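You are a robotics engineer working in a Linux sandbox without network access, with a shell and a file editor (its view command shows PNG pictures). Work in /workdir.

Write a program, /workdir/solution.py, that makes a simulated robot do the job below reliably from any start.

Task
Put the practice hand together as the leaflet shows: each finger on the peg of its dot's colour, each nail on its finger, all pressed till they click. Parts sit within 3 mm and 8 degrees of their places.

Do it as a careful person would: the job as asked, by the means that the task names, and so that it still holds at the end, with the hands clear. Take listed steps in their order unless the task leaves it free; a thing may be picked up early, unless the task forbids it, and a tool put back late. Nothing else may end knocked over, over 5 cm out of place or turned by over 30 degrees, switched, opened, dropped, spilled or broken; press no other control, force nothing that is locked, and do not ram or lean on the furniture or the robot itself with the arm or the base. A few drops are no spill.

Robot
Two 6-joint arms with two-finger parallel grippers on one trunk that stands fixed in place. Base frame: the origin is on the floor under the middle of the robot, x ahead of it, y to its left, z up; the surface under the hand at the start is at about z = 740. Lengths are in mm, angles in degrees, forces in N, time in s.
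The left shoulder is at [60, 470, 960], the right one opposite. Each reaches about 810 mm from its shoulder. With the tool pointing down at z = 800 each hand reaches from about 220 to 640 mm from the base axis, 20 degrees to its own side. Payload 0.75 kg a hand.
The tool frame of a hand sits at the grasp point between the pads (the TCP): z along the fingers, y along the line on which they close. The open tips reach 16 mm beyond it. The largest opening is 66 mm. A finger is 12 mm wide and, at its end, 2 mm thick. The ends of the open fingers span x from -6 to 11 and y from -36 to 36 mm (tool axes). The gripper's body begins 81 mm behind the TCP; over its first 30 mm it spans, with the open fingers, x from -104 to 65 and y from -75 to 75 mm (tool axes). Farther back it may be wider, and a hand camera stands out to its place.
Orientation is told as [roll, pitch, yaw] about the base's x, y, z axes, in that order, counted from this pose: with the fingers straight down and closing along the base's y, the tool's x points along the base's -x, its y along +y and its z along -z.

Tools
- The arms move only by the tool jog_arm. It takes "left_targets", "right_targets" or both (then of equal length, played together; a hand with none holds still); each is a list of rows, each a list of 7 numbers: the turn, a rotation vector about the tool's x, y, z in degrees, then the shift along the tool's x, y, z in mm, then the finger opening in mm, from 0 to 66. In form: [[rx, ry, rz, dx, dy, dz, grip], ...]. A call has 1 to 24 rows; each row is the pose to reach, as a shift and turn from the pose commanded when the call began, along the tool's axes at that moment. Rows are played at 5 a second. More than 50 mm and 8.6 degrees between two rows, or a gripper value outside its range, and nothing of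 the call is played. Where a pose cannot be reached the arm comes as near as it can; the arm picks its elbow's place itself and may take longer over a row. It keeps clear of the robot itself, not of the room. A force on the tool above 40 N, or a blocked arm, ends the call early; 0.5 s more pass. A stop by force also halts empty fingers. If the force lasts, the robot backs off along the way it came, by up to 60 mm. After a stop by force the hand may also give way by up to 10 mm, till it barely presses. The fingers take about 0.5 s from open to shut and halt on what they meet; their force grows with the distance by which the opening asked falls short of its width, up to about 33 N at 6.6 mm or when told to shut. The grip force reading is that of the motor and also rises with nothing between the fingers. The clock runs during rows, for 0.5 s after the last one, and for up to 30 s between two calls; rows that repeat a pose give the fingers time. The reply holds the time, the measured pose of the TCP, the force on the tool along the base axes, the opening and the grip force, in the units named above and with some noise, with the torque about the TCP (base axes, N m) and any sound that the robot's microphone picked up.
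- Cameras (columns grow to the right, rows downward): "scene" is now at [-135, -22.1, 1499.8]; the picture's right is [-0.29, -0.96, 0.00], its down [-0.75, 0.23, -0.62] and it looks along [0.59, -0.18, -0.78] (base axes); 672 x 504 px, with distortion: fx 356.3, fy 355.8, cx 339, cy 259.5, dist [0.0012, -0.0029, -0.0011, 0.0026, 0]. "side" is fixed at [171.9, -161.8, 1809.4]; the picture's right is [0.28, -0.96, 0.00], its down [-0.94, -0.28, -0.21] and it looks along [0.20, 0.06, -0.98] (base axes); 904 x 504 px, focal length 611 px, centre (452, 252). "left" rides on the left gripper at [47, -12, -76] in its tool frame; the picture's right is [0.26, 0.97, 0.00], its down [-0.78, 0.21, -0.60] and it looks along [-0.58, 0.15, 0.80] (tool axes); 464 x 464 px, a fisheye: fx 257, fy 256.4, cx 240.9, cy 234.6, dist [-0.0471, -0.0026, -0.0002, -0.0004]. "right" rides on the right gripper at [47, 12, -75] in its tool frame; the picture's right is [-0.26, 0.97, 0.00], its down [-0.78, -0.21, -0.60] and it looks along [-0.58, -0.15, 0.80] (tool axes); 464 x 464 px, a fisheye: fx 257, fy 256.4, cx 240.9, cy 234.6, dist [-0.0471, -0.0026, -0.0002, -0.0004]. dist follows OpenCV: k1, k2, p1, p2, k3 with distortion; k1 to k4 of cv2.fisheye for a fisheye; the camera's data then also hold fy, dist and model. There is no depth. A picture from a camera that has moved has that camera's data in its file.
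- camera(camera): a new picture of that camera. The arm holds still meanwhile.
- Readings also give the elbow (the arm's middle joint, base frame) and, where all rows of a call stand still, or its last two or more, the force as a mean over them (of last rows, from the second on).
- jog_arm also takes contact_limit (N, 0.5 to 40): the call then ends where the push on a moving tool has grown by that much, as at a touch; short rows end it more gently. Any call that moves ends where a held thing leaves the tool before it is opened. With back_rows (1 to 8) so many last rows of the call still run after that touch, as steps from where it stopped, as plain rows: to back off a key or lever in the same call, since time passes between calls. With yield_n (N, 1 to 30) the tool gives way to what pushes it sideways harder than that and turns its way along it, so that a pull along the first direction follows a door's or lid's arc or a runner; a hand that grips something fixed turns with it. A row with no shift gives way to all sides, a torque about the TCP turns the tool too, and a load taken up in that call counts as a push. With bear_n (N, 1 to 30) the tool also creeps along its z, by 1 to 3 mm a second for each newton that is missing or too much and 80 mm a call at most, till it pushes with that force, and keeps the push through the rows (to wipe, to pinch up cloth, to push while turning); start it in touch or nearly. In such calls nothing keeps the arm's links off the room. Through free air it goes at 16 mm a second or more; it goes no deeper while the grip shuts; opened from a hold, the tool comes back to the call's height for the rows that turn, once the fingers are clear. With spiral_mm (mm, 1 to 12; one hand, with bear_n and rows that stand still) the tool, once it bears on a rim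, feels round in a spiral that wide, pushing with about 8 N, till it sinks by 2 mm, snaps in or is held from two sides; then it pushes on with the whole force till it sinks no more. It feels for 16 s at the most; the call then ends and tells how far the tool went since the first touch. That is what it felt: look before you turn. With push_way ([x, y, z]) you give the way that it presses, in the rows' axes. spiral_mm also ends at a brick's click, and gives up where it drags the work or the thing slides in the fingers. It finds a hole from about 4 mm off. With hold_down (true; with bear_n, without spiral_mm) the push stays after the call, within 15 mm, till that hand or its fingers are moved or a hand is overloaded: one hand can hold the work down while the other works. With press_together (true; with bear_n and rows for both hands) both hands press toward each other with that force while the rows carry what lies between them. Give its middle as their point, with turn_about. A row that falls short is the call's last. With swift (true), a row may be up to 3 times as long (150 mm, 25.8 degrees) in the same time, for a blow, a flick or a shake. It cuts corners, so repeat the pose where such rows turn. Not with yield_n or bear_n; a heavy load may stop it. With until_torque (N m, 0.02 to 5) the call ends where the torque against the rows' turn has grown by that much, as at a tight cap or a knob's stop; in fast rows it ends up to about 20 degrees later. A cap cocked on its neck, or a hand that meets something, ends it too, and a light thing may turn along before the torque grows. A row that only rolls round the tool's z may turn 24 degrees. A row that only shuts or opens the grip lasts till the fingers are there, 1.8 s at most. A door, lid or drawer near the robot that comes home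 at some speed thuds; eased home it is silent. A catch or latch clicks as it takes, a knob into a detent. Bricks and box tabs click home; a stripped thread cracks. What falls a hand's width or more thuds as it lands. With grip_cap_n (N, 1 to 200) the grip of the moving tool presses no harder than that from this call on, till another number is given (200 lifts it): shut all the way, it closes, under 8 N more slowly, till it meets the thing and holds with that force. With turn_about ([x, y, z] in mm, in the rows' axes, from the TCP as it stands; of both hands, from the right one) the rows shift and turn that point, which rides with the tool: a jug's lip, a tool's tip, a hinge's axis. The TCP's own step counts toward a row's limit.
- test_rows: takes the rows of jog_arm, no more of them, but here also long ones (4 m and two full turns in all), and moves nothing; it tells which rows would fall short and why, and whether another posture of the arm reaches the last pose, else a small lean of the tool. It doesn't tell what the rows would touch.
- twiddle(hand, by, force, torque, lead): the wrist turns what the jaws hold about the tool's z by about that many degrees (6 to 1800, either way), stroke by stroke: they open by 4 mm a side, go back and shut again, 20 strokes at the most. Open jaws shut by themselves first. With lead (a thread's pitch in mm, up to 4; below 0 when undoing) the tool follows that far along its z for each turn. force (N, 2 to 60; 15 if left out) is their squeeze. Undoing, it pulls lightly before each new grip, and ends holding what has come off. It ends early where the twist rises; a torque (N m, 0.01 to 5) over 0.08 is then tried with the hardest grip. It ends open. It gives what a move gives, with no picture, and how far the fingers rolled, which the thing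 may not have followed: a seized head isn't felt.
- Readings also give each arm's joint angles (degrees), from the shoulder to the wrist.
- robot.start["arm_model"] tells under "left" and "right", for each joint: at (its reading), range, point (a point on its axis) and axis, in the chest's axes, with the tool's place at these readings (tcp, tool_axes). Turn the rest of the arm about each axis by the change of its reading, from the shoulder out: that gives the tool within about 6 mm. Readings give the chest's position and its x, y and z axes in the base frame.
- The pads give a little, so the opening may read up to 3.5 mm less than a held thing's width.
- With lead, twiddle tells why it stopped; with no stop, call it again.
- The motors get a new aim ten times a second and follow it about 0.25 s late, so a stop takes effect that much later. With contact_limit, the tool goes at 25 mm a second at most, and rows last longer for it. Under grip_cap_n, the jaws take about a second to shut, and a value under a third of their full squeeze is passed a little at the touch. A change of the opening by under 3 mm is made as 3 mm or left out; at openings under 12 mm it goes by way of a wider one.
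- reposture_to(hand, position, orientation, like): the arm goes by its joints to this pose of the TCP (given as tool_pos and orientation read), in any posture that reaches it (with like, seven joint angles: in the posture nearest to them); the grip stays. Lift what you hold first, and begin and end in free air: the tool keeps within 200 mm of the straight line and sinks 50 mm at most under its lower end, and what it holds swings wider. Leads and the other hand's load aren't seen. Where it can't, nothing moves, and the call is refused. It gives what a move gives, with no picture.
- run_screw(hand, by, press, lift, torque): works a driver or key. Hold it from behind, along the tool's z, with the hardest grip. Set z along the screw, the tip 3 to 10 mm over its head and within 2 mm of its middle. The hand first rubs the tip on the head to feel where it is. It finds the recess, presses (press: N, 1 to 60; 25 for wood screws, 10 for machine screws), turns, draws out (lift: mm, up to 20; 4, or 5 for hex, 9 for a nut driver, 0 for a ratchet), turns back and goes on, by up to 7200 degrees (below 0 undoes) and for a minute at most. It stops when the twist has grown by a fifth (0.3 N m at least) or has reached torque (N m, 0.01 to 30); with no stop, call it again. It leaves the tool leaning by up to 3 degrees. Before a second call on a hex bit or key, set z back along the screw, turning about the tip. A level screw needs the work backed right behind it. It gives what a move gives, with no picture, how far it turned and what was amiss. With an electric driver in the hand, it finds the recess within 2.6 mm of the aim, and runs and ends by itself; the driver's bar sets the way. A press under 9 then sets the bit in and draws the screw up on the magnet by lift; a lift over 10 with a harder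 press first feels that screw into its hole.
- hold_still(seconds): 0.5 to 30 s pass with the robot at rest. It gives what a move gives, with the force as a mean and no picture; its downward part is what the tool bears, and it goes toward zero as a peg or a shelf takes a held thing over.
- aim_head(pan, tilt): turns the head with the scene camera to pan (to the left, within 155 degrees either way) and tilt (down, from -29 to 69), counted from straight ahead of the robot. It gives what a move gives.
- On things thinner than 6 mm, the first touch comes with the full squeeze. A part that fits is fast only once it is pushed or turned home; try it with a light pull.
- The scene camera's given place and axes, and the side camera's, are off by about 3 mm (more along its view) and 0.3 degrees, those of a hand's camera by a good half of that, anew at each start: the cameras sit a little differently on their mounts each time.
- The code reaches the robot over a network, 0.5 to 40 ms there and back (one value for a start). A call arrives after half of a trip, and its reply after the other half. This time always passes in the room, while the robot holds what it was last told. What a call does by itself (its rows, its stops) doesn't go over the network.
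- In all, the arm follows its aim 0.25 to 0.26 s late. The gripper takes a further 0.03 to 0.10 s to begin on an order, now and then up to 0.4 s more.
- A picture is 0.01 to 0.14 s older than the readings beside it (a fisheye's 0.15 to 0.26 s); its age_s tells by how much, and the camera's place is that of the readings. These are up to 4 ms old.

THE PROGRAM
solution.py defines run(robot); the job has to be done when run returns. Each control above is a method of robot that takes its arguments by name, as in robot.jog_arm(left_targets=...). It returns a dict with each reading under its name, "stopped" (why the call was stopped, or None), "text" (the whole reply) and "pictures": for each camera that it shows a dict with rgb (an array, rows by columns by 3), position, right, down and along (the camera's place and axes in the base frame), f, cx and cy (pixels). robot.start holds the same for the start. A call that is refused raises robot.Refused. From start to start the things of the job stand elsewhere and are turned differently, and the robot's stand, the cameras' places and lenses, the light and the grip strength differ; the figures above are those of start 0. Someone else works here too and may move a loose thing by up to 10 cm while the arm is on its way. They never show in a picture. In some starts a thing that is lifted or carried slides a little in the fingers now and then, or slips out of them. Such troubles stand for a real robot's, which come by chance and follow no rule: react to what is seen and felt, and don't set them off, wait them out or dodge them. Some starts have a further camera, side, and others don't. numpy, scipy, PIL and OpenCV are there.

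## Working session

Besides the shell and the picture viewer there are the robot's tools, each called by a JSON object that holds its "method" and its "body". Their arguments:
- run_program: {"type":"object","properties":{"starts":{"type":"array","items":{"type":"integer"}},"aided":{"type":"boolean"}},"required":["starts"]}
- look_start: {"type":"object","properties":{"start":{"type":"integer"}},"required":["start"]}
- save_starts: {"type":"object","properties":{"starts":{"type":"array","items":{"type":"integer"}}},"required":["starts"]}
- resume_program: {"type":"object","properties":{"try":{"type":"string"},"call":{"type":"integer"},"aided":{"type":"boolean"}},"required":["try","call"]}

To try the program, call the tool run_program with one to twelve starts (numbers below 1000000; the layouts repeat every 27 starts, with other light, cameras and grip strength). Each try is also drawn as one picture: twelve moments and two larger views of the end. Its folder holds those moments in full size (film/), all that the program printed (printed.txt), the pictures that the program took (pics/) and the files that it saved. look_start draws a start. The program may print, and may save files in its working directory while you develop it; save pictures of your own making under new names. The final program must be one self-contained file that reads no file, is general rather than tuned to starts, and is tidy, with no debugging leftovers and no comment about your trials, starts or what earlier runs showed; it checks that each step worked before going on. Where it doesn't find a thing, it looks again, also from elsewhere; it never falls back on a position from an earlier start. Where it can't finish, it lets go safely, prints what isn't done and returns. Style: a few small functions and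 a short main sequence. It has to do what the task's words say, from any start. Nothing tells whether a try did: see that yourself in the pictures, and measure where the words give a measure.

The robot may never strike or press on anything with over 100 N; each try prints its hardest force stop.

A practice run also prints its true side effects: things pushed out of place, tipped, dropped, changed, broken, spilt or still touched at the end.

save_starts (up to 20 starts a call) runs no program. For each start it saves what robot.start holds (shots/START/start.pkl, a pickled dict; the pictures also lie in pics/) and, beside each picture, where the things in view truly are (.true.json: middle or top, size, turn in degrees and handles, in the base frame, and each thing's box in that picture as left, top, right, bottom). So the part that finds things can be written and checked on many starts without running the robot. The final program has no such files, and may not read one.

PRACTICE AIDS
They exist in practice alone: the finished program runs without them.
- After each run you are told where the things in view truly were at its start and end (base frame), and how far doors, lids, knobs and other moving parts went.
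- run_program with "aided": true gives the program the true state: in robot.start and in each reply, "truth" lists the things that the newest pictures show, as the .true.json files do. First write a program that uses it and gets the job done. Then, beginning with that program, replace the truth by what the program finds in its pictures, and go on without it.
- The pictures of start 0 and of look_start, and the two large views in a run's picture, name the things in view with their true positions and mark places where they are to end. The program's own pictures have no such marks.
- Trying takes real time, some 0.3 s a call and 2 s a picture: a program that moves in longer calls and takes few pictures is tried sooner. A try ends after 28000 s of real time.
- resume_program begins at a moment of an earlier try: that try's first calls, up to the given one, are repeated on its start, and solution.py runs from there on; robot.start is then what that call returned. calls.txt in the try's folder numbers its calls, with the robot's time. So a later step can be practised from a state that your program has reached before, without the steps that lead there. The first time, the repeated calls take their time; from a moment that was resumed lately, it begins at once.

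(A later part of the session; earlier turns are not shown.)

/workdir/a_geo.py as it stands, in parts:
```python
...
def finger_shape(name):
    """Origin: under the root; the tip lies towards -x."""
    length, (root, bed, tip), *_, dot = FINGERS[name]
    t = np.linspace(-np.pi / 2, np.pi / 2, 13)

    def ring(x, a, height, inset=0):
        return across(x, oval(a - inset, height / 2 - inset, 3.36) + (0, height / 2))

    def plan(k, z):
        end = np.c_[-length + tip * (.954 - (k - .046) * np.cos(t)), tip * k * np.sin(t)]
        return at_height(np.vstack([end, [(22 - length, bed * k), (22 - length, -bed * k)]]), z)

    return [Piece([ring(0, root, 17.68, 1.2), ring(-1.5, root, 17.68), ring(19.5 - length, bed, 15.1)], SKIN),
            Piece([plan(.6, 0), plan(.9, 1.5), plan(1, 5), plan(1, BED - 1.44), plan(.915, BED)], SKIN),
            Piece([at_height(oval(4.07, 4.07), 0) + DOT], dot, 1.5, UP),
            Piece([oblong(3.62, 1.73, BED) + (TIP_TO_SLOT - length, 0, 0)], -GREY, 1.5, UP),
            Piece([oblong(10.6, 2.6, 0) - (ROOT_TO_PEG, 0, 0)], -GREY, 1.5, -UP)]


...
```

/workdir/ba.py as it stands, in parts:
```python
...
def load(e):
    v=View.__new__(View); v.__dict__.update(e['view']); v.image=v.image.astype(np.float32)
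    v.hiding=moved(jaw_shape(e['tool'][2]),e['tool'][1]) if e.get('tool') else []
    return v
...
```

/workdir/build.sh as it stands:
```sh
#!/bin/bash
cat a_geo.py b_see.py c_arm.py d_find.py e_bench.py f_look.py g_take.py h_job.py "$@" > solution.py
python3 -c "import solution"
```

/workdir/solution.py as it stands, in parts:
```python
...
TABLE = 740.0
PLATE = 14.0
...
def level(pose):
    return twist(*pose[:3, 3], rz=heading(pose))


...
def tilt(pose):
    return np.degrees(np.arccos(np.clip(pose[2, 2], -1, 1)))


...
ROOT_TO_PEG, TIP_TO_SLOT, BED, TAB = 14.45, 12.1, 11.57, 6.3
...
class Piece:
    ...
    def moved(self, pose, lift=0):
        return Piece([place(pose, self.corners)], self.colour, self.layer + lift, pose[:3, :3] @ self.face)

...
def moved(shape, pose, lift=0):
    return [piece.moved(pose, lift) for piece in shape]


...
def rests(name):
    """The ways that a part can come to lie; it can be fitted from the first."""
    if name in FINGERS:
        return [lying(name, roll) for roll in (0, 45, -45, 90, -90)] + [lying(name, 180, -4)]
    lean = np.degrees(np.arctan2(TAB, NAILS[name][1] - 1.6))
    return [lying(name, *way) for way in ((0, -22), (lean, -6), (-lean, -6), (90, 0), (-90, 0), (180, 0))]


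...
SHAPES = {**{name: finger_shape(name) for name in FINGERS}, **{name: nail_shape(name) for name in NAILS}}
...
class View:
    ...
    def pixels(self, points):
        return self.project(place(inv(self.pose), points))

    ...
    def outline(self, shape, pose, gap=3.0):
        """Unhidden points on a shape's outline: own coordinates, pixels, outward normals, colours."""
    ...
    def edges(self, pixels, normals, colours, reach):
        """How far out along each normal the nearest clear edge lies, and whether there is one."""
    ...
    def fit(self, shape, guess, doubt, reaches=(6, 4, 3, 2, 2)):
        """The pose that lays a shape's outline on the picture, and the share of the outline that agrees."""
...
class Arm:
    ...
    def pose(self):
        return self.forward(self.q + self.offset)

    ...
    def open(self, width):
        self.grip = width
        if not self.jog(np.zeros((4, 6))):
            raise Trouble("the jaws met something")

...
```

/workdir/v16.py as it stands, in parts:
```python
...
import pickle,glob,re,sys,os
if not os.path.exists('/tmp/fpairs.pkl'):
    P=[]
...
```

View /workdir/view/a.png

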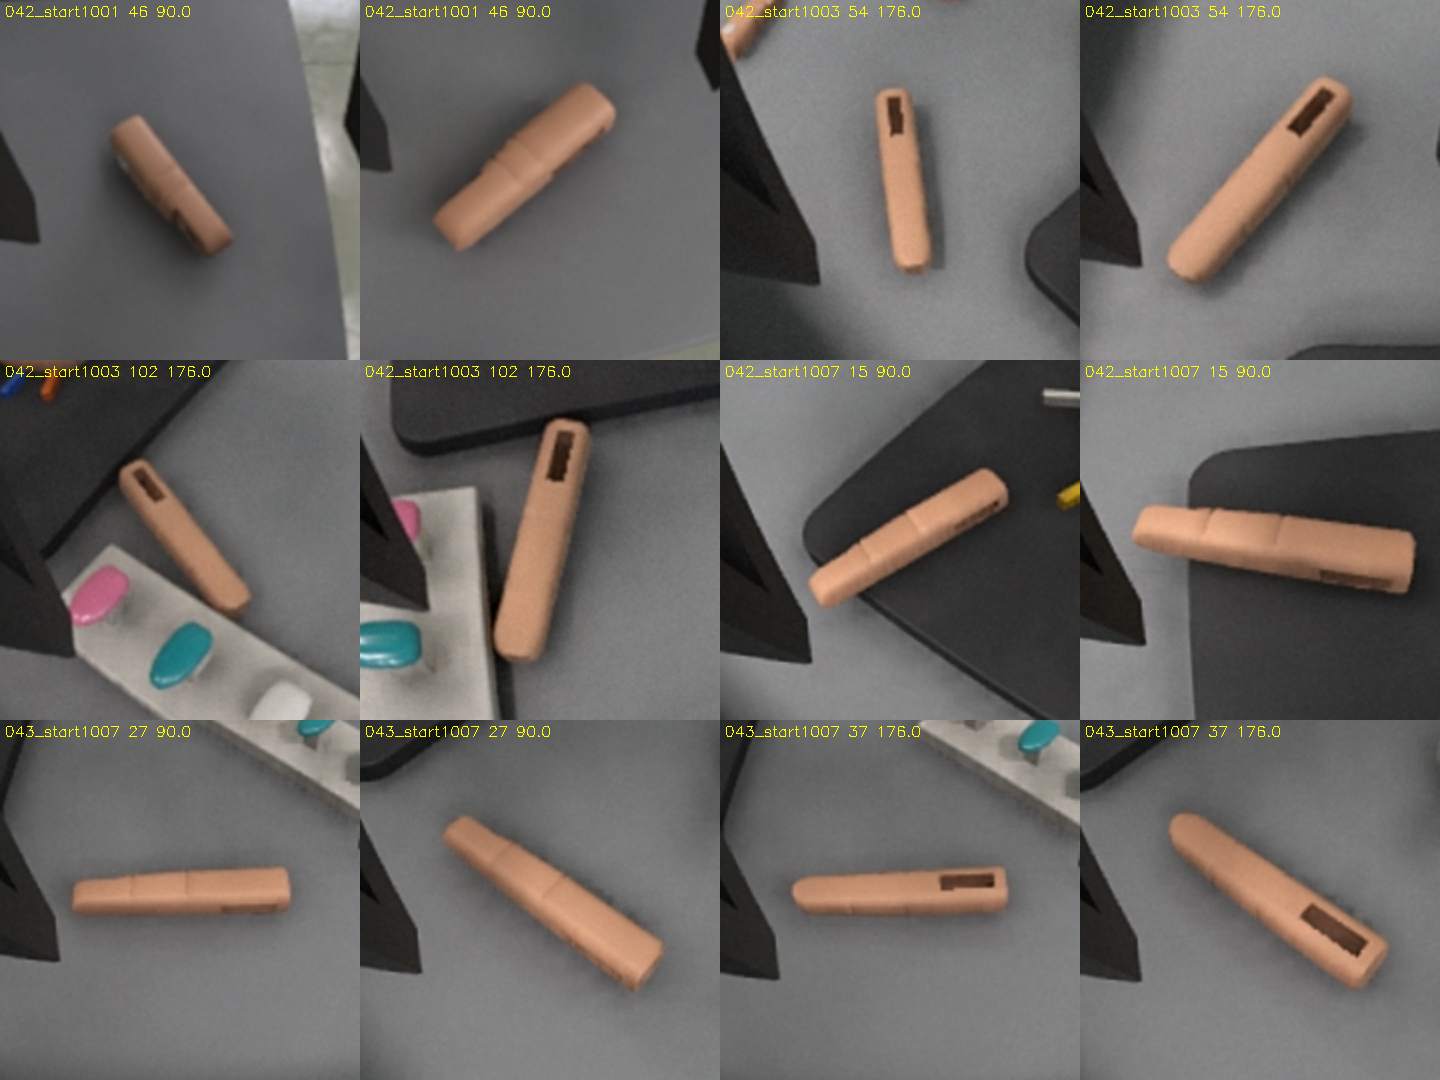

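```bash
cd /workdir && cat > /tmp/c.py <<'EOF'
import sys; sys.path.insert(0,'/workdir')
from solution import *
import pickle
P=pickle.load(open('/tmp/fpairs.pkl','rb'))
R=[]; rows=[]
for d,i,name,p,s,v1,v2,c,t in P:
    if t!=176 or tilt(p)<160: continue
    rest=rests(name)[-1]; sh=moved(SHAPES[name][:2],rest)
    g=level(p@inv(rest)); g[2,3]=TABLE+PLATE*(c[2]>755)
    q,share=v2.fit(sh,g,(4,4,1,.5,1,4),(6,4,3,2,2)); q=q@rest
    pts,px,n,col=v2.outline(SHAPES[name],q,1.5)
    o,cl=v2.edges(px,n,col,5); sock=(col[:,0]<0)&(np.abs(pts[:,2])<.1)
    scale=norm(v2.pose[:3,3]-q[:3,3])/v2.focal[0]
    loc=pts-(-ROOT_TO_PEG,0,0); out=[]
    for m in (loc[:,0]>10.5,loc[:,0]<-10.5,loc[:,1]>2.55,loc[:,1]<-2.55):
        k=m&sock&cl; out.append(np.median(o[k])*scale if k.any() else np.nan)
    R.append(out)
    if len(rows)<8 and i%3==0:
        u=v2.pixels(np.array([c],float))[0].round().astype(int)
        im=cv2.resize(v2.image.clip(0,255).astype(np.uint8)[...,::-1],None,fx=3,fy=3,interpolation=cv2.INTER_CUBIC)
        for w in px: cv2.circle(im,tuple(int(x) for x in ((w+.5)*3-.5)*16),10,(0,255,255),-1,cv2.LINE_AA,4)
        rows.append(np.pad(im,((210,210),(210,210),(0,0)))[u[1]*3:u[1]*3+420,u[0]*3:u[0]*3+420])
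print(np.round(R,1)); print(np.nanmedian(R,0))
cv2.imwrite('/workdir/view/a.png',np.vstack([np.hstack(rows[k:k+3]) for k in range(0,6,3)]))
EOF
python3 /tmp/c.py | tail -42
```

```text
[[ 0.2  0.7  0.3  0.5]
 [-1.3  2.2  0.5  0.1]
 [ 0.9  0.   0.2  1. ]
 [-0.1  1.   0.1  1. ]
 [-0.8  1.5  1.   0.1]
 [-0.   0.7  0.3  0.8]
 [-0.7  1.3  0.4  0.4]
 [-0.6  1.3  0.8  0.2]
 [-0.6  1.3  0.9  0.2]
 [ 0.2  0.7  0.7  0.3]
 [ 0.   0.8  0.   1.1]
 [-0.7  1.2  1.   0.1]
 [-0.2  0.9  0.4  0.5]
 [-1.   1.6  0.9  0.2]
 [-1.2  1.7  0.3  0.7]
 [-0.7  1.5  0.4  0.6]
 [-0.4  1.1  1.   0.1]
 [-0.2  0.8  0.9  0.2]
 [-0.4  1.2  1.1  0.1]
 [ 0.   0.7  0.7  0.3]
 [-0.8  1.8  0.1  1.1]
 [-0.7  1.4  0.3  0.7]
 [-0.6  1.2  0.9  0.3]
 [-0.8  1.6  0.4  0.7]
 [-0.2  1.4  1.2  0.1]
 [-0.1  1.4  0.4  0.7]
 [ 0.   1.1  1.2  0.2]
 [-0.2  1.4  1.1  0.2]
 [-0.   1.2  1.2  0.2]
 [-0.4  1.2  0.2  1. ]
 [-0.5  1.5  0.2  0.6]
 [-0.6  1.3  0.5  0.5]
 [-0.3  1.   0.3  0.9]
 [-0.5  1.3  0.2  0.8]
 [-0.6  1.5  1.   0.1]
 [-0.9  2.   0.2  0.9]]
[-0.47568346  1.28025491  0.44506599  0.44195778]
```

View /workdir/view/a.png

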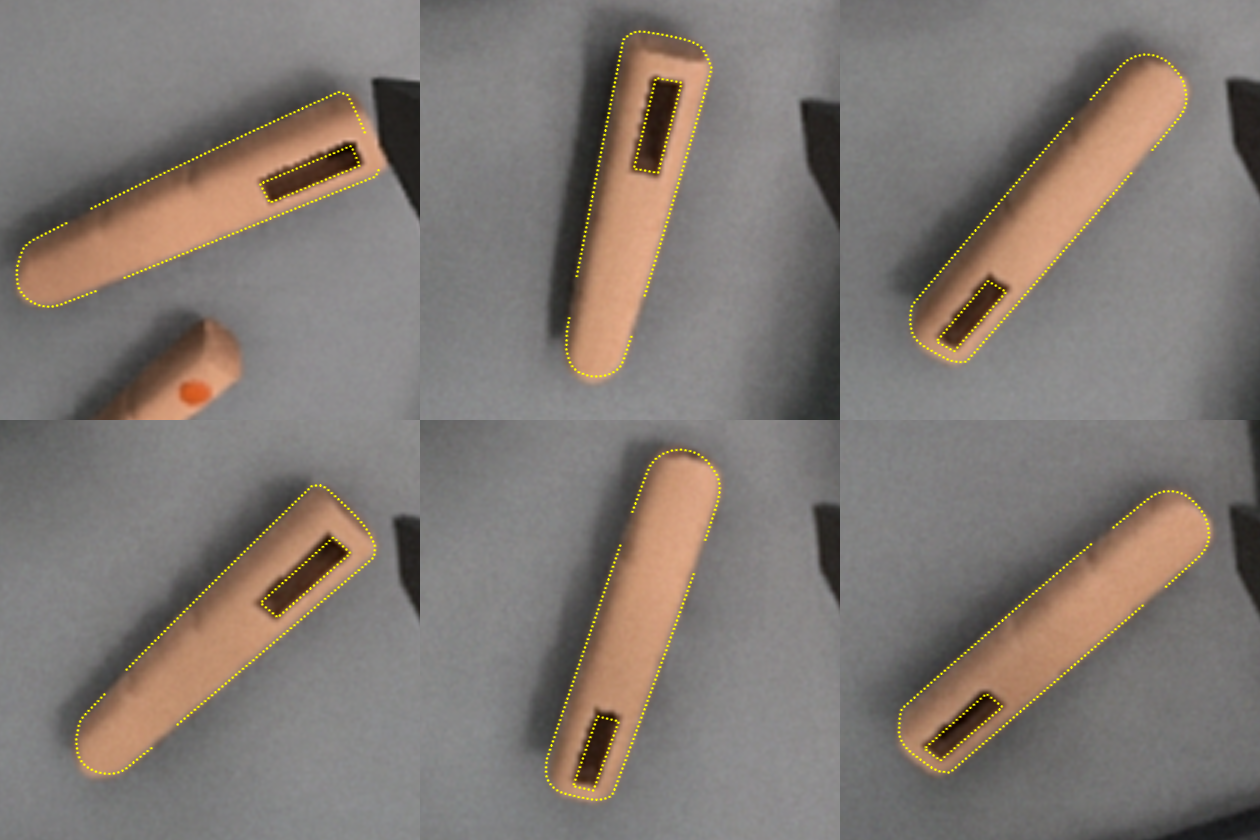

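```bash
cd /workdir && sed -i 's/Piece(\[oblong(10.6, 2.6, 0) - (ROOT_TO_PEG, 0, 0)\], -GREY, 1.5, -UP)/Piece([oblong(11, 3.05, 0) - (15.3, 0, 0)], -GREY, 1.5, -UP)/' a_geo.py && ./build.sh && python3 v16.py | awk '{print $1,$2,$5,$9,$11,$13,$15,$17,$18,$19}' | column -c 200
```

```text
bash: column: command not found
Traceback (most recent call last):
  File "/workdir/v16.py", line 25, in <module>
    print(d,i,name,'true',t,'old %.0f'%tilt(p),'new %.0f bank %.0f z %.1f'%(tilt(q),bank(q),place(q,corners_of(SHAPES[name]))[:,2].min()),'score %.0f next %.0f (%.0f)'%(F[0][0],other[0],bank(other[1])),'WRONG' if abs(tilt(q)-t)>20 else '',flush=True)
    ~~~~~^^^^^^^^^^^^^^^^^^^^^^^^^^^^^^^^^^^^^^^^^^^^^^^^^^^^^^^^^^^^^^^^^^^^^^^^^^^^^^^^^^^^^^^^^^^^^^^^^^^^^^^^^^^^^^^^^^^^^^^^^^^^^^^^^^^^^^^^^^^^^^^^^^^^^^^^^^^^^^^^^^^^^^^^^^^^^^^^^^^^^^^^^^^^^^^^^^^^^^^^^^^^^^^^^^^^^^^^^^^^^^^^^^^^^^^^^^^^^^^^^
BrokenPipeError: [Errno 32] Broken pipe
Exception ignored on flushing sys.stdout:
BrokenPipeError: [Errno 32] Broken pipe
```

```bash
cd /workdir && python3 v16.py | awk '{printf "%s/%s t%d b%s z%s %s>%s%s%s | ", substr($1,1,3) substr($1,12),$2,$5,$11,substr($13,2),$15,$17,$18,$19} NR%4==0{print ""}'
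```

```text
04101/22 t90 b90 z39.8 83>4(-34) | 04101/31 t90 b90 z40.0 59>30(-94) | 04101/35 t90 b90 z40.0 70>28(-94) | 04101/39 t90 b90 z40.0 69>30(-94) | 
04101/49 t90 b90 z40.1 78>25(-90) | 04101/53 t90 b90 z40.0 64>13(-78) | 04101/57 t90 b90 z40.0 58>20(-121) | 04101/61 t90 b90 z40.0 67>20(86) | 
04105/21 t90 b90 z40.0 95>60(-90) | 04105/25 t90 b96 z40.1 93>37(-172) | 04105/30 t90 b90 z40.0 94>54(-97) | 04105/35 t93 b97 z43.7 100>62(8) | 
04105/46 t90 b-90 z33.9 77>59(-53) | 04105/54 t90 b-90 z40.0 70>63(12) | 04105/58 t90 b-88 z34.8 85>64(90) | 04105/67 t176 b180 z40.0 168>90(8) | 
04105/71 t90 b90 z40.0 120>56(14) | 04105/75 t90 b90 z40.0 118>56(12) | 04105/80 t90 b90 z40.0 111>63(11) | 04105/84 t90 b90 z40.0 95>55(-95) | 
04105/88 t90 b90 z40.0 124>71(14) | 04105/92 t90 b90 z40.0 112>57(-45) | 04105/96 t90 b90 z40.0 121>63(-167) | 04105/100 t90 b90 z40.0 111>60(-167) | 
04105/105 t90 b90 z40.0 119>60(14) | 04107/18 t90 b90 z40.0 93>77(-90) | 04107/35 t176 b180 z40.0 184>124(-90) | 04107/39 t176 b180 z40.0 175>122(-8) | 
04107/43 t176 b180 z40.0 183>122(-8) | 04107/48 t90 b94 z36.7 111>78(-4) | 04107/52 t90 b84 z38.6 112>61(-116) | 04107/56 t90 b90 z54.0 135>52(-84) | 
04201/22 t90 b-90 z40.0 54>48(93) | 04201/26 t90 b-90 z40.0 78>35(99) | 04201/31 t90 b-90 z40.0 71>45(90) | 04201/46 t90 b-90 z40.0 47>43(87) | 
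04203/22 t90 b90 z40.0 115>58(-85) | 04203/38 t176 b180 z54.0 168>92(7) | 04203/42 t176 b180 z40.0 161>112(90) | 04203/46 t176 b180 z54.0 169>91(83) | 
04203/50 t176 b180 z40.0 153>86(9) | 04203/54 t176 b180 z40.0 158>105(5) | 04203/58 t176 b180 z40.0 168>106(90) | 04203/63 t176 b180 z40.0 185>120(0) | 
04203/67 t176 b180 z54.0 149>93(0) | 04203/71 t176 b180 z40.0 161>104(0) | 04203/75 t176 b180 z40.0 148>102(7) | 04203/85 t176 b180 z40.0 144>102(0) | 
04203/93 t176 b180 z40.0 127>99(-90) | 04203/98 t176 b180 z40.0 137>101(-90) | 04203/102 t176 b180 z40.0 138>102(-90) | 04203/106 t176 b180 z40.0 132>90(0) | 
04203/110 t176 b180 z40.0 161>113(7) | 04203/114 t176 b180 z40.0 162>109(7) | 04203/118 t176 b180 z40.0 154>98(90) | 04207/15 t90 b-90 z54.0 101>95(-33) | 
04207/25 t90 b90 z40.0 142>67(12) | 04207/35 t176 b180 z40.0 170>124(90) | 04207/39 t176 b180 z40.0 168>117(-8) | 04207/43 t176 b180 z54.0 178>120(0) | 
04207/47 t176 b180 z54.0 179>123(0) | 04207/51 t176 b180 z54.0 174>117(0) | 04207/55 t90 b90 z54.0 117>56(176) | 04207/60 t90 b90 z54.0 113>57(-90) | 
04307/17 t90 b-82 z40.2 100>95(-52) | 04307/27 t90 b-83 z40.0 111>104(96) | 04307/37 t176 b180 z40.0 137>119(7) | 04307/47 t176 b180 z40.0 144>132(0) | 
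04307/57 t176 b180 z40.0 137>124(6) | 04307/67 t176 b180 z40.0 136>121(5) | 04307/77 t176 b180 z40.0 142>127(7) | 04502/16 t176 b180 z54.0 166>100(-8) | 
04502/31 t90 b90 z40.0 114>66(12) | 04502/35 t176 b180 z40.0 173>111(0) | 04503/11 t176 b180 z54.0 166>106(-90) | 04503/15 t0 b0 z54.0 161>103(180) | 
04503/19 t176 b180 z40.0 122>97(-12) | 04503/23 t0 b0 z40.0 141>102(180) | 04503/39 t176 b180 z40.0 138>111(-90) | 04503/43 t0 b0 z40.0 153>113(180) | 
04505/15 t176 b180 z40.0 157>94(10) | 04505/22 t90 b90 z40.0 110>62(-169) | 04505/26 t176 b180 z40.0 117>88(-96) | 04505/30 t0 b0 z54.0 153>59(-96) | 
04505/40 t167 b172 z41.7 114>77(101) | 
```

```bash
cd /workdir && ./build.sh dev.py
```

```text
(no output)
```

{"method": "run_program", "body": {"starts": [2000,2001,2002,2003,2004,2005,2006,2007,2008,2009,2010,2011]}}

```text
start 2000: the program ran to its end; ended at 1334 s after 711 calls; force stops 0; side effects: none; picture: runs/046_start2000/film.png
truly, at the start (base frame, mm): practice thumb middle [639.0, 135.0, 748.0], turned 174.0 degrees; red false nail middle [336.0, -493.0, 768.0], turned -66.0 degrees; practice index finger middle [320.0, 290.0, 748.0], turned 127.0 degrees; pink false nail middle [401.0, -394.0, 768.0], turned -104.0 degrees; practice middle finger middle [327.0, 123.0, 748.0], turned 9.0 degrees; white false nail middle [356.0, -460.0, 768.0], turned -120.0 degrees; practice ring finger middle [506.0, 89.0, 748.0], turned -137.0 degrees; purple false nail middle [312.0, -526.0, 768.0], turned -136.0 degrees; practice little finger middle [408.0, 95.0, 748.0], turned -68.0 degrees; teal false nail middle [380.0, -426.0, 768.0], turned -152.0 degrees; practice hand base middle [470.0, -150.0, 766.0], turned -90.0 degrees
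truly, at the end (base frame, mm): practice thumb middle [486.0, -70.0, 762.0], turned -90.0 degrees; red false nail middle [472.0, -48.0, 764.0], turned -90.0 degrees; practice index finger middle [419.0, -114.0, 762.0], turned -90.0 degrees; pink false nail middle [387.0, -102.0, 764.0], turned -90.0 degrees; practice middle finger middle [406.0, -147.0, 762.0], turned -88.0 degrees; white false nail middle [366.0, -145.0, 764.0], turned -88.0 degrees; practice ring finger middle [412.0, -179.0, 762.0], turned -90.0 degrees; purple false nail middle [376.0, -186.0, 764.0], turned -91.0 degrees; practice little finger middle [431.0, -208.0, 762.0], turned -90.0 degrees; teal false nail middle [405.0, -221.0, 764.0], turned -90.0 degrees; nail holder middle [361.0, -463.0, 755.0], turned -124.0 degrees
thumb: it is not where it was
red: the jaws do not get round it
all ten parts are in place and have clicked

start 2001: the program ran to its end; ended at 964 s after 544 calls; force stops 0; side effects: none; picture: runs/046_start2001/film.png
truly, at the start (base frame, mm): practice thumb middle [520.0, -171.0, 748.0], turned -174.0 degrees; red false nail middle [495.0, -726.0, 768.0], turned -27.0 degrees; practice index finger middle [579.0, 144.0, 748.0], turned 145.0 degrees; pink false nail middle [484.0, -607.0, 768.0], turned -65.0 degrees; practice middle finger middle [356.0, 58.0, 748.0], turned -153.0 degrees; white false nail middle [491.0, -687.0, 768.0], turned -81.0 degrees; practice ring finger middle [403.0, -65.0, 748.0], turned 79.0 degrees; purple false nail middle [498.0, -766.0, 768.0], turned -97.0 degrees; practice little finger middle [559.0, -51.0, 748.0], turned 120.0 degrees; teal false nail middle [488.0, -646.0, 768.0], turned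 -113.0 degrees; practice hand base middle [470.0, -350.0, 766.0], turned -90.0 degrees
truly, at the end (base frame, mm): practice thumb middle [486.0, -270.0, 762.0], turned -90.0 degrees; red false nail middle [473.0, -247.0, 764.0], turned -91.0 degrees; practice index finger middle [419.0, -313.0, 762.0], turned -90.0 degrees; pink false nail middle [387.0, -302.0, 764.0], turned -91.0 degrees; practice middle finger middle [406.0, -346.0, 762.0], turned -90.0 degrees; white false nail middle [366.0, -343.0, 764.0], turned -90.0 degrees; practice ring finger middle [412.0, -379.0, 762.0], turned -90.0 degrees; purple false nail middle [376.0, -387.0, 764.0], turned -90.0 degrees; practice little finger middle [431.0, -408.0, 762.0], turned -90.0 degrees; teal false nail middle [405.0, -421.0, 764.0], turned -89.0 degrees; nail holder middle [498.0, -687.0, 755.0], turned -85.0 degrees
all ten parts are in place and have clicked

start 2002: the program ran to its end; ended at 1371 s after 737 calls; force stops 0; side effects: none; picture: runs/046_start2002/film.png
truly, at the start (base frame, mm): practice thumb middle [284.0, 144.0, 748.0], turned 180.0 degrees; red false nail middle [282.0, -490.0, 768.0], turned -39.0 degrees; practice index finger middle [477.0, 283.0, 748.0], turned -57.0 degrees; pink false nail middle [295.0, -372.0, 768.0], turned -77.0 degrees; practice middle finger middle [235.0, -100.0, 748.0], turned -153.0 degrees; white false nail middle [285.0, -451.0, 768.0], turned -93.0 degrees; practice ring finger middle [422.0, 98.0, 748.0], turned 115.0 degrees; purple false nail middle [276.0, -529.0, 768.0], turned -109.0 degrees; practice little finger middle [435.0, -21.0, 748.0], turned 99.0 degrees; teal false nail middle [291.0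, -410.0, 768.0], turned -125.0 degrees; practice hand base middle [420.0, -200.0, 766.0], turned -90.0 degrees
truly, at the end (base frame, mm): practice thumb middle [436.0, -119.0, 762.0], turned -91.0 degrees; red false nail middle [423.0, -96.0, 764.0], turned -92.0 degrees; practice index finger middle [369.0, -164.0, 762.0], turned -90.0 degrees; pink false nail middle [337.0, -152.0, 764.0], turned -90.0 degrees; practice middle finger middle [356.0, -195.0, 762.0], turned -92.0 degrees; white false nail middle [316.0, -190.0, 764.0], turned -93.0 degrees; practice ring finger middle [362.0, -229.0, 762.0], turned -90.0 degrees; purple false nail middle [326.0, -236.0, 764.0], turned -92.0 degrees; practice little finger middle [381.0, -257.0, 762.0], turned -90.0 degrees; teal false nail middle [355.0, -271.0, 764.0], turned -90.0 degrees; nail holder middle [292.0, -447.0, 755.0], turned -97.0 degrees
all ten parts are in place and have clicked

start 2003: the program ran to its end; ended at 1678 s after 884 calls; force stops 0; side effects: none; picture: runs/046_start2003/film.png
truly, at the start (base frame, mm): practice thumb middle [621.0, -66.0, 748.0], turned -143.0 degrees; red false nail middle [474.0, -668.0, 768.0], turned -23.0 degrees; practice index finger middle [337.0, 158.0, 748.0], turned 89.0 degrees; pink false nail middle [454.0, -551.0, 768.0], turned -61.0 degrees; practice middle finger middle [516.0, -98.0, 748.0], turned 58.0 degrees; white false nail middle [466.0, -630.0, 768.0], turned -77.0 degrees; practice ring finger middle [378.0, 27.0, 748.0], turned -77.0 degrees; purple false nail middle [479.0, -708.0, 768.0], turned -93.0 degrees; practice little finger middle [295.0, -124.0, 748.0], turned 64.0 degrees; teal false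 nail middle [460.0, -590.0, 768.0], turned -109.0 degrees; practice hand base middle [470.0, -300.0, 766.0], turned -90.0 degrees
truly, at the end (base frame, mm): practice thumb middle [486.0, -220.0, 762.0], turned -89.0 degrees; red false nail middle [472.0, -198.0, 764.0], turned -92.0 degrees; practice index finger middle [419.0, -263.0, 762.0], turned -90.0 degrees; pink false nail middle [387.0, -252.0, 764.0], turned -91.0 degrees; practice middle finger middle [406.0, -296.0, 762.0], turned -90.0 degrees; white false nail middle [366.0, -293.0, 764.0], turned -90.0 degrees; practice ring finger middle [412.0, -329.0, 762.0], turned -90.0 degrees; purple false nail middle [376.0, -337.0, 764.0], turned -90.0 degrees; practice little finger middle [431.0, -358.0, 762.0], turned -90.0 degrees; teal false nail middle [405.0, -371.0, 764.0], turned -91.0 degrees; nail holder middle [473.0, -628.0, 755.0], turned -80.0 degrees
red: it slipped out of the jaws
red: the jaws missed it
red: it slipped out of the jaws
red: it is not to be seen
teal: the jaws do not get round it
all ten parts are in place and have clicked

start 2004: the program ran to its end; ended at 1018 s after 560 calls; force stops 0; side effects: none; picture: runs/046_start2004/film.png
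truly, at the start (base frame, mm): practice thumb middle [409.0, 86.0, 748.0], turned -116.0 degrees; red false nail middle [317.0, -626.0, 768.0], turned -50.0 degrees; practice index finger middle [415.0, -93.0, 748.0], turned -70.0 degrees; pink false nail middle [352.0, -513.0, 768.0], turned -88.0 degrees; practice middle finger middle [595.0, -110.0, 748.0], turned -53.0 degrees; white false nail middle [327.0, -589.0, 768.0], turned -104.0 degrees; practice ring finger middle [515.0, -54.0, 748.0], turned -4.0 degrees; purple false nail middle [304.0, -664.0, 768.0], turned -120.0 degrees; practice little finger middle [263.0, -106.0, 748.0], turned -22.0 degrees; teal false nail middle [340.0, -550.0, 768.0], turned -136.0 degrees; practice hand base middle [470.0, -300.0, 766.0], turned -90.0 degrees; practice hand leaflet middle [784.0, -293.0, 873.0], turned -96.0 degrees; nail holder middle [333.0, -590.0, 755.0], turned -108.0 degrees
truly, at the end (base frame, mm): practice thumb middle [485.0, -220.0, 762.0], turned -90.0 degrees; red false nail middle [471.0, -198.0, 764.0], turned -90.0 degrees; practice index finger middle [419.0, -263.0, 762.0], turned -90.0 degrees; pink false nail middle [387.0, -252.0, 764.0], turned -89.0 degrees; practice middle finger middle [406.0, -296.0, 762.0], turned -90.0 degrees; white false nail middle [366.0, -293.0, 764.0], turned -90.0 degrees; practice ring finger middle [412.0, -329.0, 762.0], turned -90.0 degrees; purple false nail middle [376.0, -337.0, 764.0], turned -91.0 degrees; practice little finger middle [431.0, -358.0, 762.0], turned -90.0 degrees; teal false nail middle [405.0, -372.0, 764.0], turned -90.0 degrees; nail holder middle [334.0, -587.0, 755.0], turned -108.0 degrees
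all ten parts are in place and have clicked

start 2005: the program ran to its end; ended at 969 s after 546 calls; force stops 0; side effects: none; picture: runs/046_start2005/film.png
truly, at the start (base frame, mm): practice thumb middle [324.0, -13.0, 748.0], turned -26.0 degrees; red false nail middle [521.0, -546.0, 768.0], turned -1.0 degrees; practice index finger middle [301.0, 192.0, 748.0], turned 42.0 degrees; pink false nail middle [460.0, -444.0, 768.0], turned -39.0 degrees; practice middle finger middle [407.0, -12.0, 748.0], turned -8.0 degrees; white false nail middle [500.0, -513.0, 768.0], turned -55.0 degrees; practice ring finger middle [561.0, 157.0, 748.0], turned 49.0 degrees; purple false nail middle [540.0, -581.0, 768.0], turned -71.0 degrees; practice little finger middle [478.0, 271.0, 748.0], turned 152.0 degrees; teal false nail middle [480.0, -477.0, 768.0], turned -87.0 degrees; practice hand base middle [470.0, -200.0, 766.0], turned -90.0 degrees
truly, at the end (base frame, mm): practice thumb middle [486.0, -120.0, 762.0], turned -90.0 degrees; red false nail middle [472.0, -98.0, 764.0], turned -89.0 degrees; practice index finger middle [419.0, -163.0, 762.0], turned -90.0 degrees; pink false nail middle [387.0, -152.0, 764.0], turned -91.0 degrees; practice middle finger middle [406.0, -197.0, 762.0], turned -88.0 degrees; white false nail middle [366.0, -195.0, 764.0], turned -90.0 degrees; practice ring finger middle [412.0, -229.0, 762.0], turned -90.0 degrees; purple false nail middle [376.0, -237.0, 764.0], turned -93.0 degrees; practice little finger middle [431.0, -258.0, 762.0], turned -90.0 degrees; teal false nail middle [405.0, -271.0, 764.0], turned -90.0 degrees
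all ten parts are in place and have clicked

start 2006: the program ran to its end; ended at 1073 s after 587 calls; force stops 0; side effects: none; picture: runs/046_start2006/film.png
truly, at the start (base frame, mm): practice thumb middle [472.0, 9.0, 748.0], turned 18.0 degrees; red false nail middle [332.0, -543.0, 768.0], turned -69.0 degrees; practice index finger middle [350.0, 206.0, 748.0], turned -127.0 degrees; pink false nail middle [403.0, -447.0, 768.0], turned -107.0 degrees; practice middle finger middle [316.0, 6.0, 748.0], turned 106.0 degrees; white false nail middle [355.0, -511.0, 768.0], turned -123.0 degrees; practice ring finger middle [470.0, 158.0, 748.0], turned 132.0 degrees; purple false nail middle [308.0, -575.0, 768.0], turned -139.0 degrees; practice little finger middle [319.0, 80.0, 748.0], turned 115.0 degrees; teal false nail middle [380.0, -479.0, 768.0], turned -155.0 degrees; practice hand base middle [420.0, -200.0, 766.0], turned -90.0 degrees; practice hand leaflet middle [726.0, -163.0, 873.0], turned -92.0 degrees
truly, at the end (base frame, mm): practice thumb middle [436.0, -120.0, 762.0], turned -88.0 degrees; red false nail middle [421.0, -98.0, 764.0], turned -89.0 degrees; practice index finger middle [369.0, -163.0, 762.0], turned -90.0 degrees; pink false nail middle [337.0, -152.0, 764.0], turned -89.0 degrees; practice middle finger middle [356.0, -195.0, 762.0], turned -91.0 degrees; white false nail middle [316.0, -191.0, 764.0], turned -90.0 degrees; practice ring finger middle [362.0, -229.0, 762.0], turned -90.0 degrees; purple false nail middle [326.0, -236.0, 764.0], turned -91.0 degrees; practice little finger middle [381.0, -257.0, 762.0], turned -90.0 degrees; teal false nail middle [355.0, -271.0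, 764.0], turned -91.0 degrees; nail holder middle [361.0, -513.0, 755.0], turned -127.0 degrees
all ten parts are in place and have clicked

start 2007: the program ran to its end; ended at 1279 s after 678 calls; force stops 1, the hardest at 42 N; side effects: none; picture: runs/046_start2007/film.png
truly, at the start (base frame, mm): practice thumb middle [467.0, 107.0, 748.0], turned 164.0 degrees; red false nail middle [340.0, -485.0, 768.0], turned -33.0 degrees; practice index finger middle [357.0, 312.0, 748.0], turned 7.0 degrees; pink false nail middle [342.0, -366.0, 768.0], turned -71.0 degrees; practice middle finger middle [291.0, 109.0, 748.0], turned 21.0 degrees; white false nail middle [339.0, -446.0, 768.0], turned -87.0 degrees; practice ring finger middle [254.0, 248.0, 748.0], turned 171.0 degrees; purple false nail middle [338.0, -525.0, 768.0], turned -103.0 degrees; practice little finger middle [378.0, 64.0, 748.0], turned 149.0 degrees; teal false nail middle [341.0, -405.0, 768.0], turned -119.0 degrees; practice hand base middle [420.0, -150.0, 766.0], turned -90.0 degrees
truly, at the end (base frame, mm): practice thumb middle [436.0, -70.0, 762.0], turned -91.0 degrees; red false nail middle [423.0, -47.0, 764.0], turned -90.0 degrees; practice index finger middle [370.0, -113.0, 762.0], turned -91.0 degrees; pink false nail middle [338.0, -101.0, 764.0], turned -92.0 degrees; practice middle finger middle [357.0, -146.0, 762.0], turned -90.0 degrees; white false nail middle [316.0, -143.0, 764.0], turned -91.0 degrees; practice ring finger middle [363.0, -179.0, 762.0], turned -90.0 degrees; purple false nail middle [327.0, -187.0, 764.0], turned -90.0 degrees; practice little finger middle [381.0, -208.0, 762.0], turned -90.0 degrees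; teal false nail middle [355.0, -221.0, 764.0], turned -93.0 degrees; nail holder middle [346.0, -440.0, 755.0], turned -92.0 degrees
index: the jaws do not get round it
all ten parts are in place and have clicked

start 2008: the program ran to its end; ended at 1106 s after 599 calls; force stops 0; side effects: none; picture: runs/046_start2008/film.png
truly, at the start (base frame, mm): practice thumb middle [462.0, -66.0, 748.0], turned -90.0 degrees; red false nail middle [354.0, -639.0, 768.0], turned -16.0 degrees; practice index finger middle [593.0, 63.0, 748.0], turned 9.0 degrees; pink false nail middle [321.0, -524.0, 768.0], turned -54.0 degrees; practice middle finger middle [398.0, 49.0, 748.0], turned -2.0 degrees; white false nail middle [342.0, -601.0, 768.0], turned -70.0 degrees; practice ring finger middle [551.0, -126.0, 748.0], turned -78.0 degrees; purple false nail middle [364.0, -677.0, 768.0], turned -86.0 degrees; practice little finger middle [415.0, 171.0, 748.0], turned 50.0 degrees; teal false nail middle [332.0, -562.0, 768.0], turned -102.0 degrees; practice hand base middle [420.0, -300.0, 766.0], turned -90.0 degrees
truly, at the end (base frame, mm): practice thumb middle [436.0, -220.0, 762.0], turned -92.0 degrees; red false nail middle [423.0, -197.0, 764.0], turned -92.0 degrees; practice index finger middle [369.0, -263.0, 762.0], turned -90.0 degrees; pink false nail middle [337.0, -252.0, 764.0], turned -90.0 degrees; practice middle finger middle [356.0, -296.0, 762.0], turned -90.0 degrees; white false nail middle [316.0, -293.0, 764.0], turned -90.0 degrees; practice ring finger middle [362.0, -329.0, 762.0], turned -90.0 degrees; purple false nail middle [326.0, -336.0, 764.0], turned -91.0 degrees; practice little finger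 middle [381.0, -358.0, 762.0], turned -90.0 degrees; teal false nail middle [355.0, -371.0, 764.0], turned -90.0 degrees; nail holder middle [349.0, -597.0, 755.0], turned -74.0 degrees
all ten parts are in place and have clicked

start 2009: the program ran to its end; ended at 1107 s after 605 calls; force stops 1, the hardest at 43 N; side effects: none; picture: runs/046_start2009/film.png
truly, at the start (base frame, mm): practice thumb middle [425.0, 89.0, 748.0], turned 106.0 degrees; red false nail middle [443.0, -610.0, 768.0], turned -52.0 degrees; practice index finger middle [421.0, 244.0, 748.0], turned 144.0 degrees; pink false nail middle [482.0, -498.0, 768.0], turned -90.0 degrees; practice middle finger middle [235.0, 44.0, 748.0], turned 86.0 degrees; white false nail middle [455.0, -573.0, 768.0], turned -106.0 degrees; practice ring finger middle [525.0, 80.0, 748.0], turned 22.0 degrees; purple false nail middle [428.0, -647.0, 768.0], turned -122.0 degrees; practice little finger middle [534.0, -35.0, 748.0], turned 119.0 degrees; teal false nail middle [469.0, -534.0, 768.0], turned -138.0 degrees; practice hand base middle [420.0, -250.0, 766.0], turned -90.0 degrees
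truly, at the end (base frame, mm): practice thumb middle [436.0, -170.0, 762.0], turned -91.0 degrees; red false nail middle [423.0, -147.0, 764.0], turned -91.0 degrees; practice index finger middle [369.0, -214.0, 762.0], turned -90.0 degrees; pink false nail middle [337.0, -202.0, 764.0], turned -90.0 degrees; practice middle finger middle [356.0, -246.0, 762.0], turned -90.0 degrees; white false nail middle [316.0, -243.0, 764.0], turned -90.0 degrees; practice ring finger middle [362.0, -279.0, 762.0], turned -90.0 degrees; purple false nail middle [326.0, -287.0, 764.0], turned -89.0 degrees; practice little finger middle [381.0, -308.0, 762.0], turned -90.0 degrees; teal false nail middle [355.0, -321.0, 764.0], turned -91.0 degrees; nail holder middle [460.0, -575.0, 755.0], turned -109.0 degrees
index: it is not where it was
all ten parts are in place and have clicked

start 2010: the program ran to its end; ended at 1447 s after 749 calls; force stops 0; side effects: none; picture: runs/046_start2010/film.png
truly, at the start (base frame, mm): practice thumb middle [473.0, 64.0, 748.0], turned 128.0 degrees; red false nail middle [286.0, -533.0, 768.0], turned -54.0 degrees; practice index finger middle [344.0, 223.0, 748.0], turned -86.0 degrees; pink false nail middle [330.0, -422.0, 768.0], turned -92.0 degrees; practice middle finger middle [238.0, 16.0, 748.0], turned -49.0 degrees; white false nail middle [300.0, -496.0, 768.0], turned -108.0 degrees; practice ring finger middle [238.0, 124.0, 748.0], turned -83.0 degrees; purple false nail middle [270.0, -569.0, 768.0], turned -124.0 degrees; practice little finger middle [348.0, 46.0, 748.0], turned 99.0 degrees; teal false nail middle [316.0, -458.0, 768.0], turned -140.0 degrees; practice hand base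 middle [420.0, -200.0, 766.0], turned -90.0 degrees
truly, at the end (base frame, mm): practice thumb middle [436.0, -120.0, 762.0], turned -90.0 degrees; red false nail middle [422.0, -97.0, 764.0], turned -90.0 degrees; practice index finger middle [369.0, -164.0, 762.0], turned -90.0 degrees; pink false nail middle [337.0, -152.0, 764.0], turned -90.0 degrees; practice middle finger middle [356.0, -196.0, 762.0], turned -90.0 degrees; white false nail middle [316.0, -193.0, 764.0], turned -93.0 degrees; practice ring finger middle [362.0, -229.0, 762.0], turned -91.0 degrees; purple false nail middle [326.0, -235.0, 764.0], turned -92.0 degrees; practice little finger middle [381.0, -258.0, 762.0], turned -90.0 degrees; teal false nail middle [355.0, -271.0, 764.0], turned -89.0 degrees; nail holder middle [305.0, -496.0, 755.0], turned -112.0 degrees
little: it slipped out of the jaws
pink: it slipped out of the jaws
purple: the jaws do not get round it
all ten parts are in place and have clicked

start 2011: the program ran to its end; ended at 1120 s after 600 calls; force stops 0; side effects: none; picture: runs/046_start2011/film.png
truly, at the start (base frame, mm): practice thumb middle [492.0, -49.0, 748.0], turned 176.0 degrees; red false nail middle [492.0, -576.0, 768.0], turned -31.0 degrees; practice index finger middle [490.0, 94.0, 748.0], turned -177.0 degrees; pink false nail middle [490.0, -457.0, 768.0], turned -69.0 degrees; practice middle finger middle [231.0, -27.0, 748.0], turned 8.0 degrees; white false nail middle [490.0, -537.0, 768.0], turned -85.0 degrees; practice ring finger middle [327.0, 211.0, 748.0], turned 112.0 degrees; purple false nail middle [491.0, -616.0, 768.0], turned -101.0 degrees; practice little finger middle [412.0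, 128.0, 748.0], turned 126.0 degrees; teal false nail middle [491.0, -496.0, 768.0], turned -117.0 degrees; practice hand base middle [420.0, -250.0, 766.0], turned -90.0 degrees; practice hand leaflet middle [688.0, -132.0, 873.0], turned -86.0 degrees
truly, at the end (base frame, mm): practice thumb middle [436.0, -170.0, 762.0], turned -90.0 degrees; red false nail middle [422.0, -147.0, 764.0], turned -89.0 degrees; practice index finger middle [370.0, -213.0, 762.0], turned -90.0 degrees; pink false nail middle [338.0, -202.0, 764.0], turned -90.0 degrees; practice middle finger middle [356.0, -246.0, 762.0], turned -90.0 degrees; white false nail middle [316.0, -243.0, 764.0], turned -88.0 degrees; practice ring finger middle [362.0, -279.0, 762.0], turned -90.0 degrees; purple false nail middle [326.0, -287.0, 764.0], turned -89.0 degrees; practice little finger middle [381.0, -308.0, 762.0], turned -90.0 degrees; teal false nail middle [355.0, -321.0, 764.0], turned -89.0 degrees; nail holder middle [497.0, -538.0, 755.0], turned -89.0 degrees
ring: it is not where it was
all ten parts are in place and have clicked
```

```bash
cd /workdir; ls runs/046_start2000 | grep -v "^ov_" ; for s in 2000 2003 2007 2009 2010 2011; do echo == $s; grep -n -E "TROUBLE|force|stopped" runs/046_start$s/log.txt | cut -c1-200; done
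```

```text
calls.txt
film
film.png
log.pkl
log.txt
pics
printed.txt
solution.py
state_index.pkl
state_little.pkl
state_middle.pkl
state_pink.pkl
state_purple.pkl
state_red.pkl
state_ring.pkl
state_teal.pkl
state_thumb.pkl
state_white.pkl
== 2000
32:TROUBLE it is not where it was call 23
671:       453 ['feel', 'lower_into_place'] [375.5, -149.7, 780.5] F [-0.9, -0.6, 5.7] w 14.8 ['the right tool went since the first touch: [0.2, -2.9, -5.1]', 'stopped in row 3 (right hand): it sank a
785:       529 ['feel', 'lower_into_place'] [396.9, -107.7, 780.2] F [-2.0, -2.6, 0.1] w 14.8 ['the right tool went since the first touch: [1.6, 0.4, -5.4]', 'stopped in row 3 (right hand): it sank an
828:TROUBLE the jaws do not get round it call 559
== 2003
82:TROUBLE the base is not where it was call 54
714:       449 ['feel', 'lower_into_place'] [374.8, -291.4, 784.0] F [-1.0, -1.2, 4.6] w 14.8 ['the right tool went since the first touch: [-0.2, 0.0, -5.1]', 'stopped in row 3 (right hand): it sank a
792:       498 ['feel', 'lower_into_place'] [393.6, -251.6, 784.1] F [-1.2, -0.9, 5.2] w 14.8 ['the right tool went since the first touch: [-0.7, -0.3, -5.5]', 'stopped in row 3 (right hand): it sank 
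836:       529 ['move', 'move'] [530.4, -359.1, 827.1] F [-1.8, -0.1, -0.4] w 0.0 ['stopped in row 11 (right hand): the held thing left the tool; the commanded pose is now the measured']
837:TROUBLE it slipped out of the jaws call 529
881:TROUBLE the jaws missed it call 549
929:       575 ['move', 'move'] [523.5, -489.9, 841.4] F [-4.2, -1.1, 0.3] w 0.0 ['stopped in row 12 (right hand): the held thing left the tool; the commanded pose is now the measured']
930:TROUBLE it slipped out of the jaws call 575
1115:TROUBLE it is not to be seen call 695
1221:       754 ['feel', 'lower_into_place'] [475.0, -201.7, 782.6] F [-2.4, -0.6, 7.0] w 17.9 ['the right tool went since the first touch: [0.0, -0.4, -5.3]', 'stopped in row 3 (right hand): it sank 
1262:TROUBLE the jaws do not get round it call 782
1322:       821 ['feel', 'lower_into_place'] [411.2, -367.0, 782.0] F [-1.5, 0.2, 3.3] w 12.9 ['the right tool went since the first touch: [2.0, 1.1, -5.2]', 'stopped in row 3 (right hand): it sank an
== 2007
119:       90 ['press', 'press_home'] [444.7, -85.2, 786.3] F [-4.0, -2.8, -0.2] w 0.0 ['heard: snap', 'stopped in row 3 (right hand): the force on the tool passed its limit at 42 N (the readings are 
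185:TROUBLE the jaws do not get round it call 131
651:       442 ['feel', 'lower_into_place'] [325.8, -143.7, 781.1] F [-0.5, -0.7, 5.1] w 14.8 ['the right tool went since the first touch: [1.0, -0.6, -5.3]', 'stopped in row 3 (right hand): it sank a
722:       486 ['feel', 'lower_into_place'] [346.1, -103.2, 781.5] F [-1.6, -2.8, 7.2] w 14.8 ['the right tool went since the first touch: [0.1, 0.2, -5.1]', 'heard: snap', 'stopped in row 3 (right ha
918:       616 ['feel', 'lower_into_place'] [362.7, -218.1, 781.4] F [-1.6, -1.0, 7.9] w 13.0 ['the right tool went since the first touch: [0.8, 1.4, -4.9]', 'stopped in row 3 (right hand): it sank an
== 2009
145:TROUBLE it is not where it was call 98
246:       169 ['press', 'press_home'] [393.9, -219.0, 787.8] F [-0.8, -1.5, 0.2] w 0.0 ['heard: snap', 'stopped in row 4 (right hand): the force on the tool passed its limit at 43 N (the readings are
== 2010
482:       318 ['move', 'move'] [334.3, 18.1, 781.8] F [0.0, -1.3, 2.3] w 0.0 ['stopped in row 10 (left hand): the held thing left the tool; the commanded pose is now the measured ']
483:TROUBLE it slipped out of the jaws call 318
602:       393 ['feel', 'lower_into_place'] [326.2, -193.3, 781.9] F [-0.9, -1.1, 6.7] w 14.7 ['the right tool went since the first touch: [0.6, -0.1, -4.9]', 'stopped in row 3 (right hand): it sank a
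646:       424 ['move', 'move'] [362.5, -200.9, 828.6] F [1.4, 1.1, -0.5] w 0.0 ['stopped in row 10 (right hand): the held thing left the tool; the commanded pose is now the measured']
647:TROUBLE it slipped out of the jaws call 424
714:TROUBLE the base is not where it was call 461
756:TROUBLE the base is not where it was call 487
794:TROUBLE the base is not where it was call 509
926:       593 ['feel', 'lower_into_place'] [427.7, -104.6, 789.7] F [-3.7, -3.4, -0.2] w 17.8 ['the right tool went since the first touch: [-0.5, -0.3, 1.3]', 'heard: snap', 'stopped in row 3 (right 
1076:TROUBLE the jaws do not get round it call 692
1139:       731 ['feel', 'lower_into_place'] [334.7, -235.1, 781.9] F [-0.2, -1.3, 5.8] w 14.3 ['the right tool went since the first touch: [-0.6, -0.3, -5.2]', 'stopped in row 3 (right hand): it sank
== 2011
348:TROUBLE it is not where it was call 226
823:       530 ['feel', 'lower_into_place'] [362.6, -320.9, 783.9] F [-2.0, -0.2, 5.8] w 13.0 ['the right tool went since the first touch: [-1.3, -0.8, -5.5]', 'stopped in row 3 (right hand): it sank 
```

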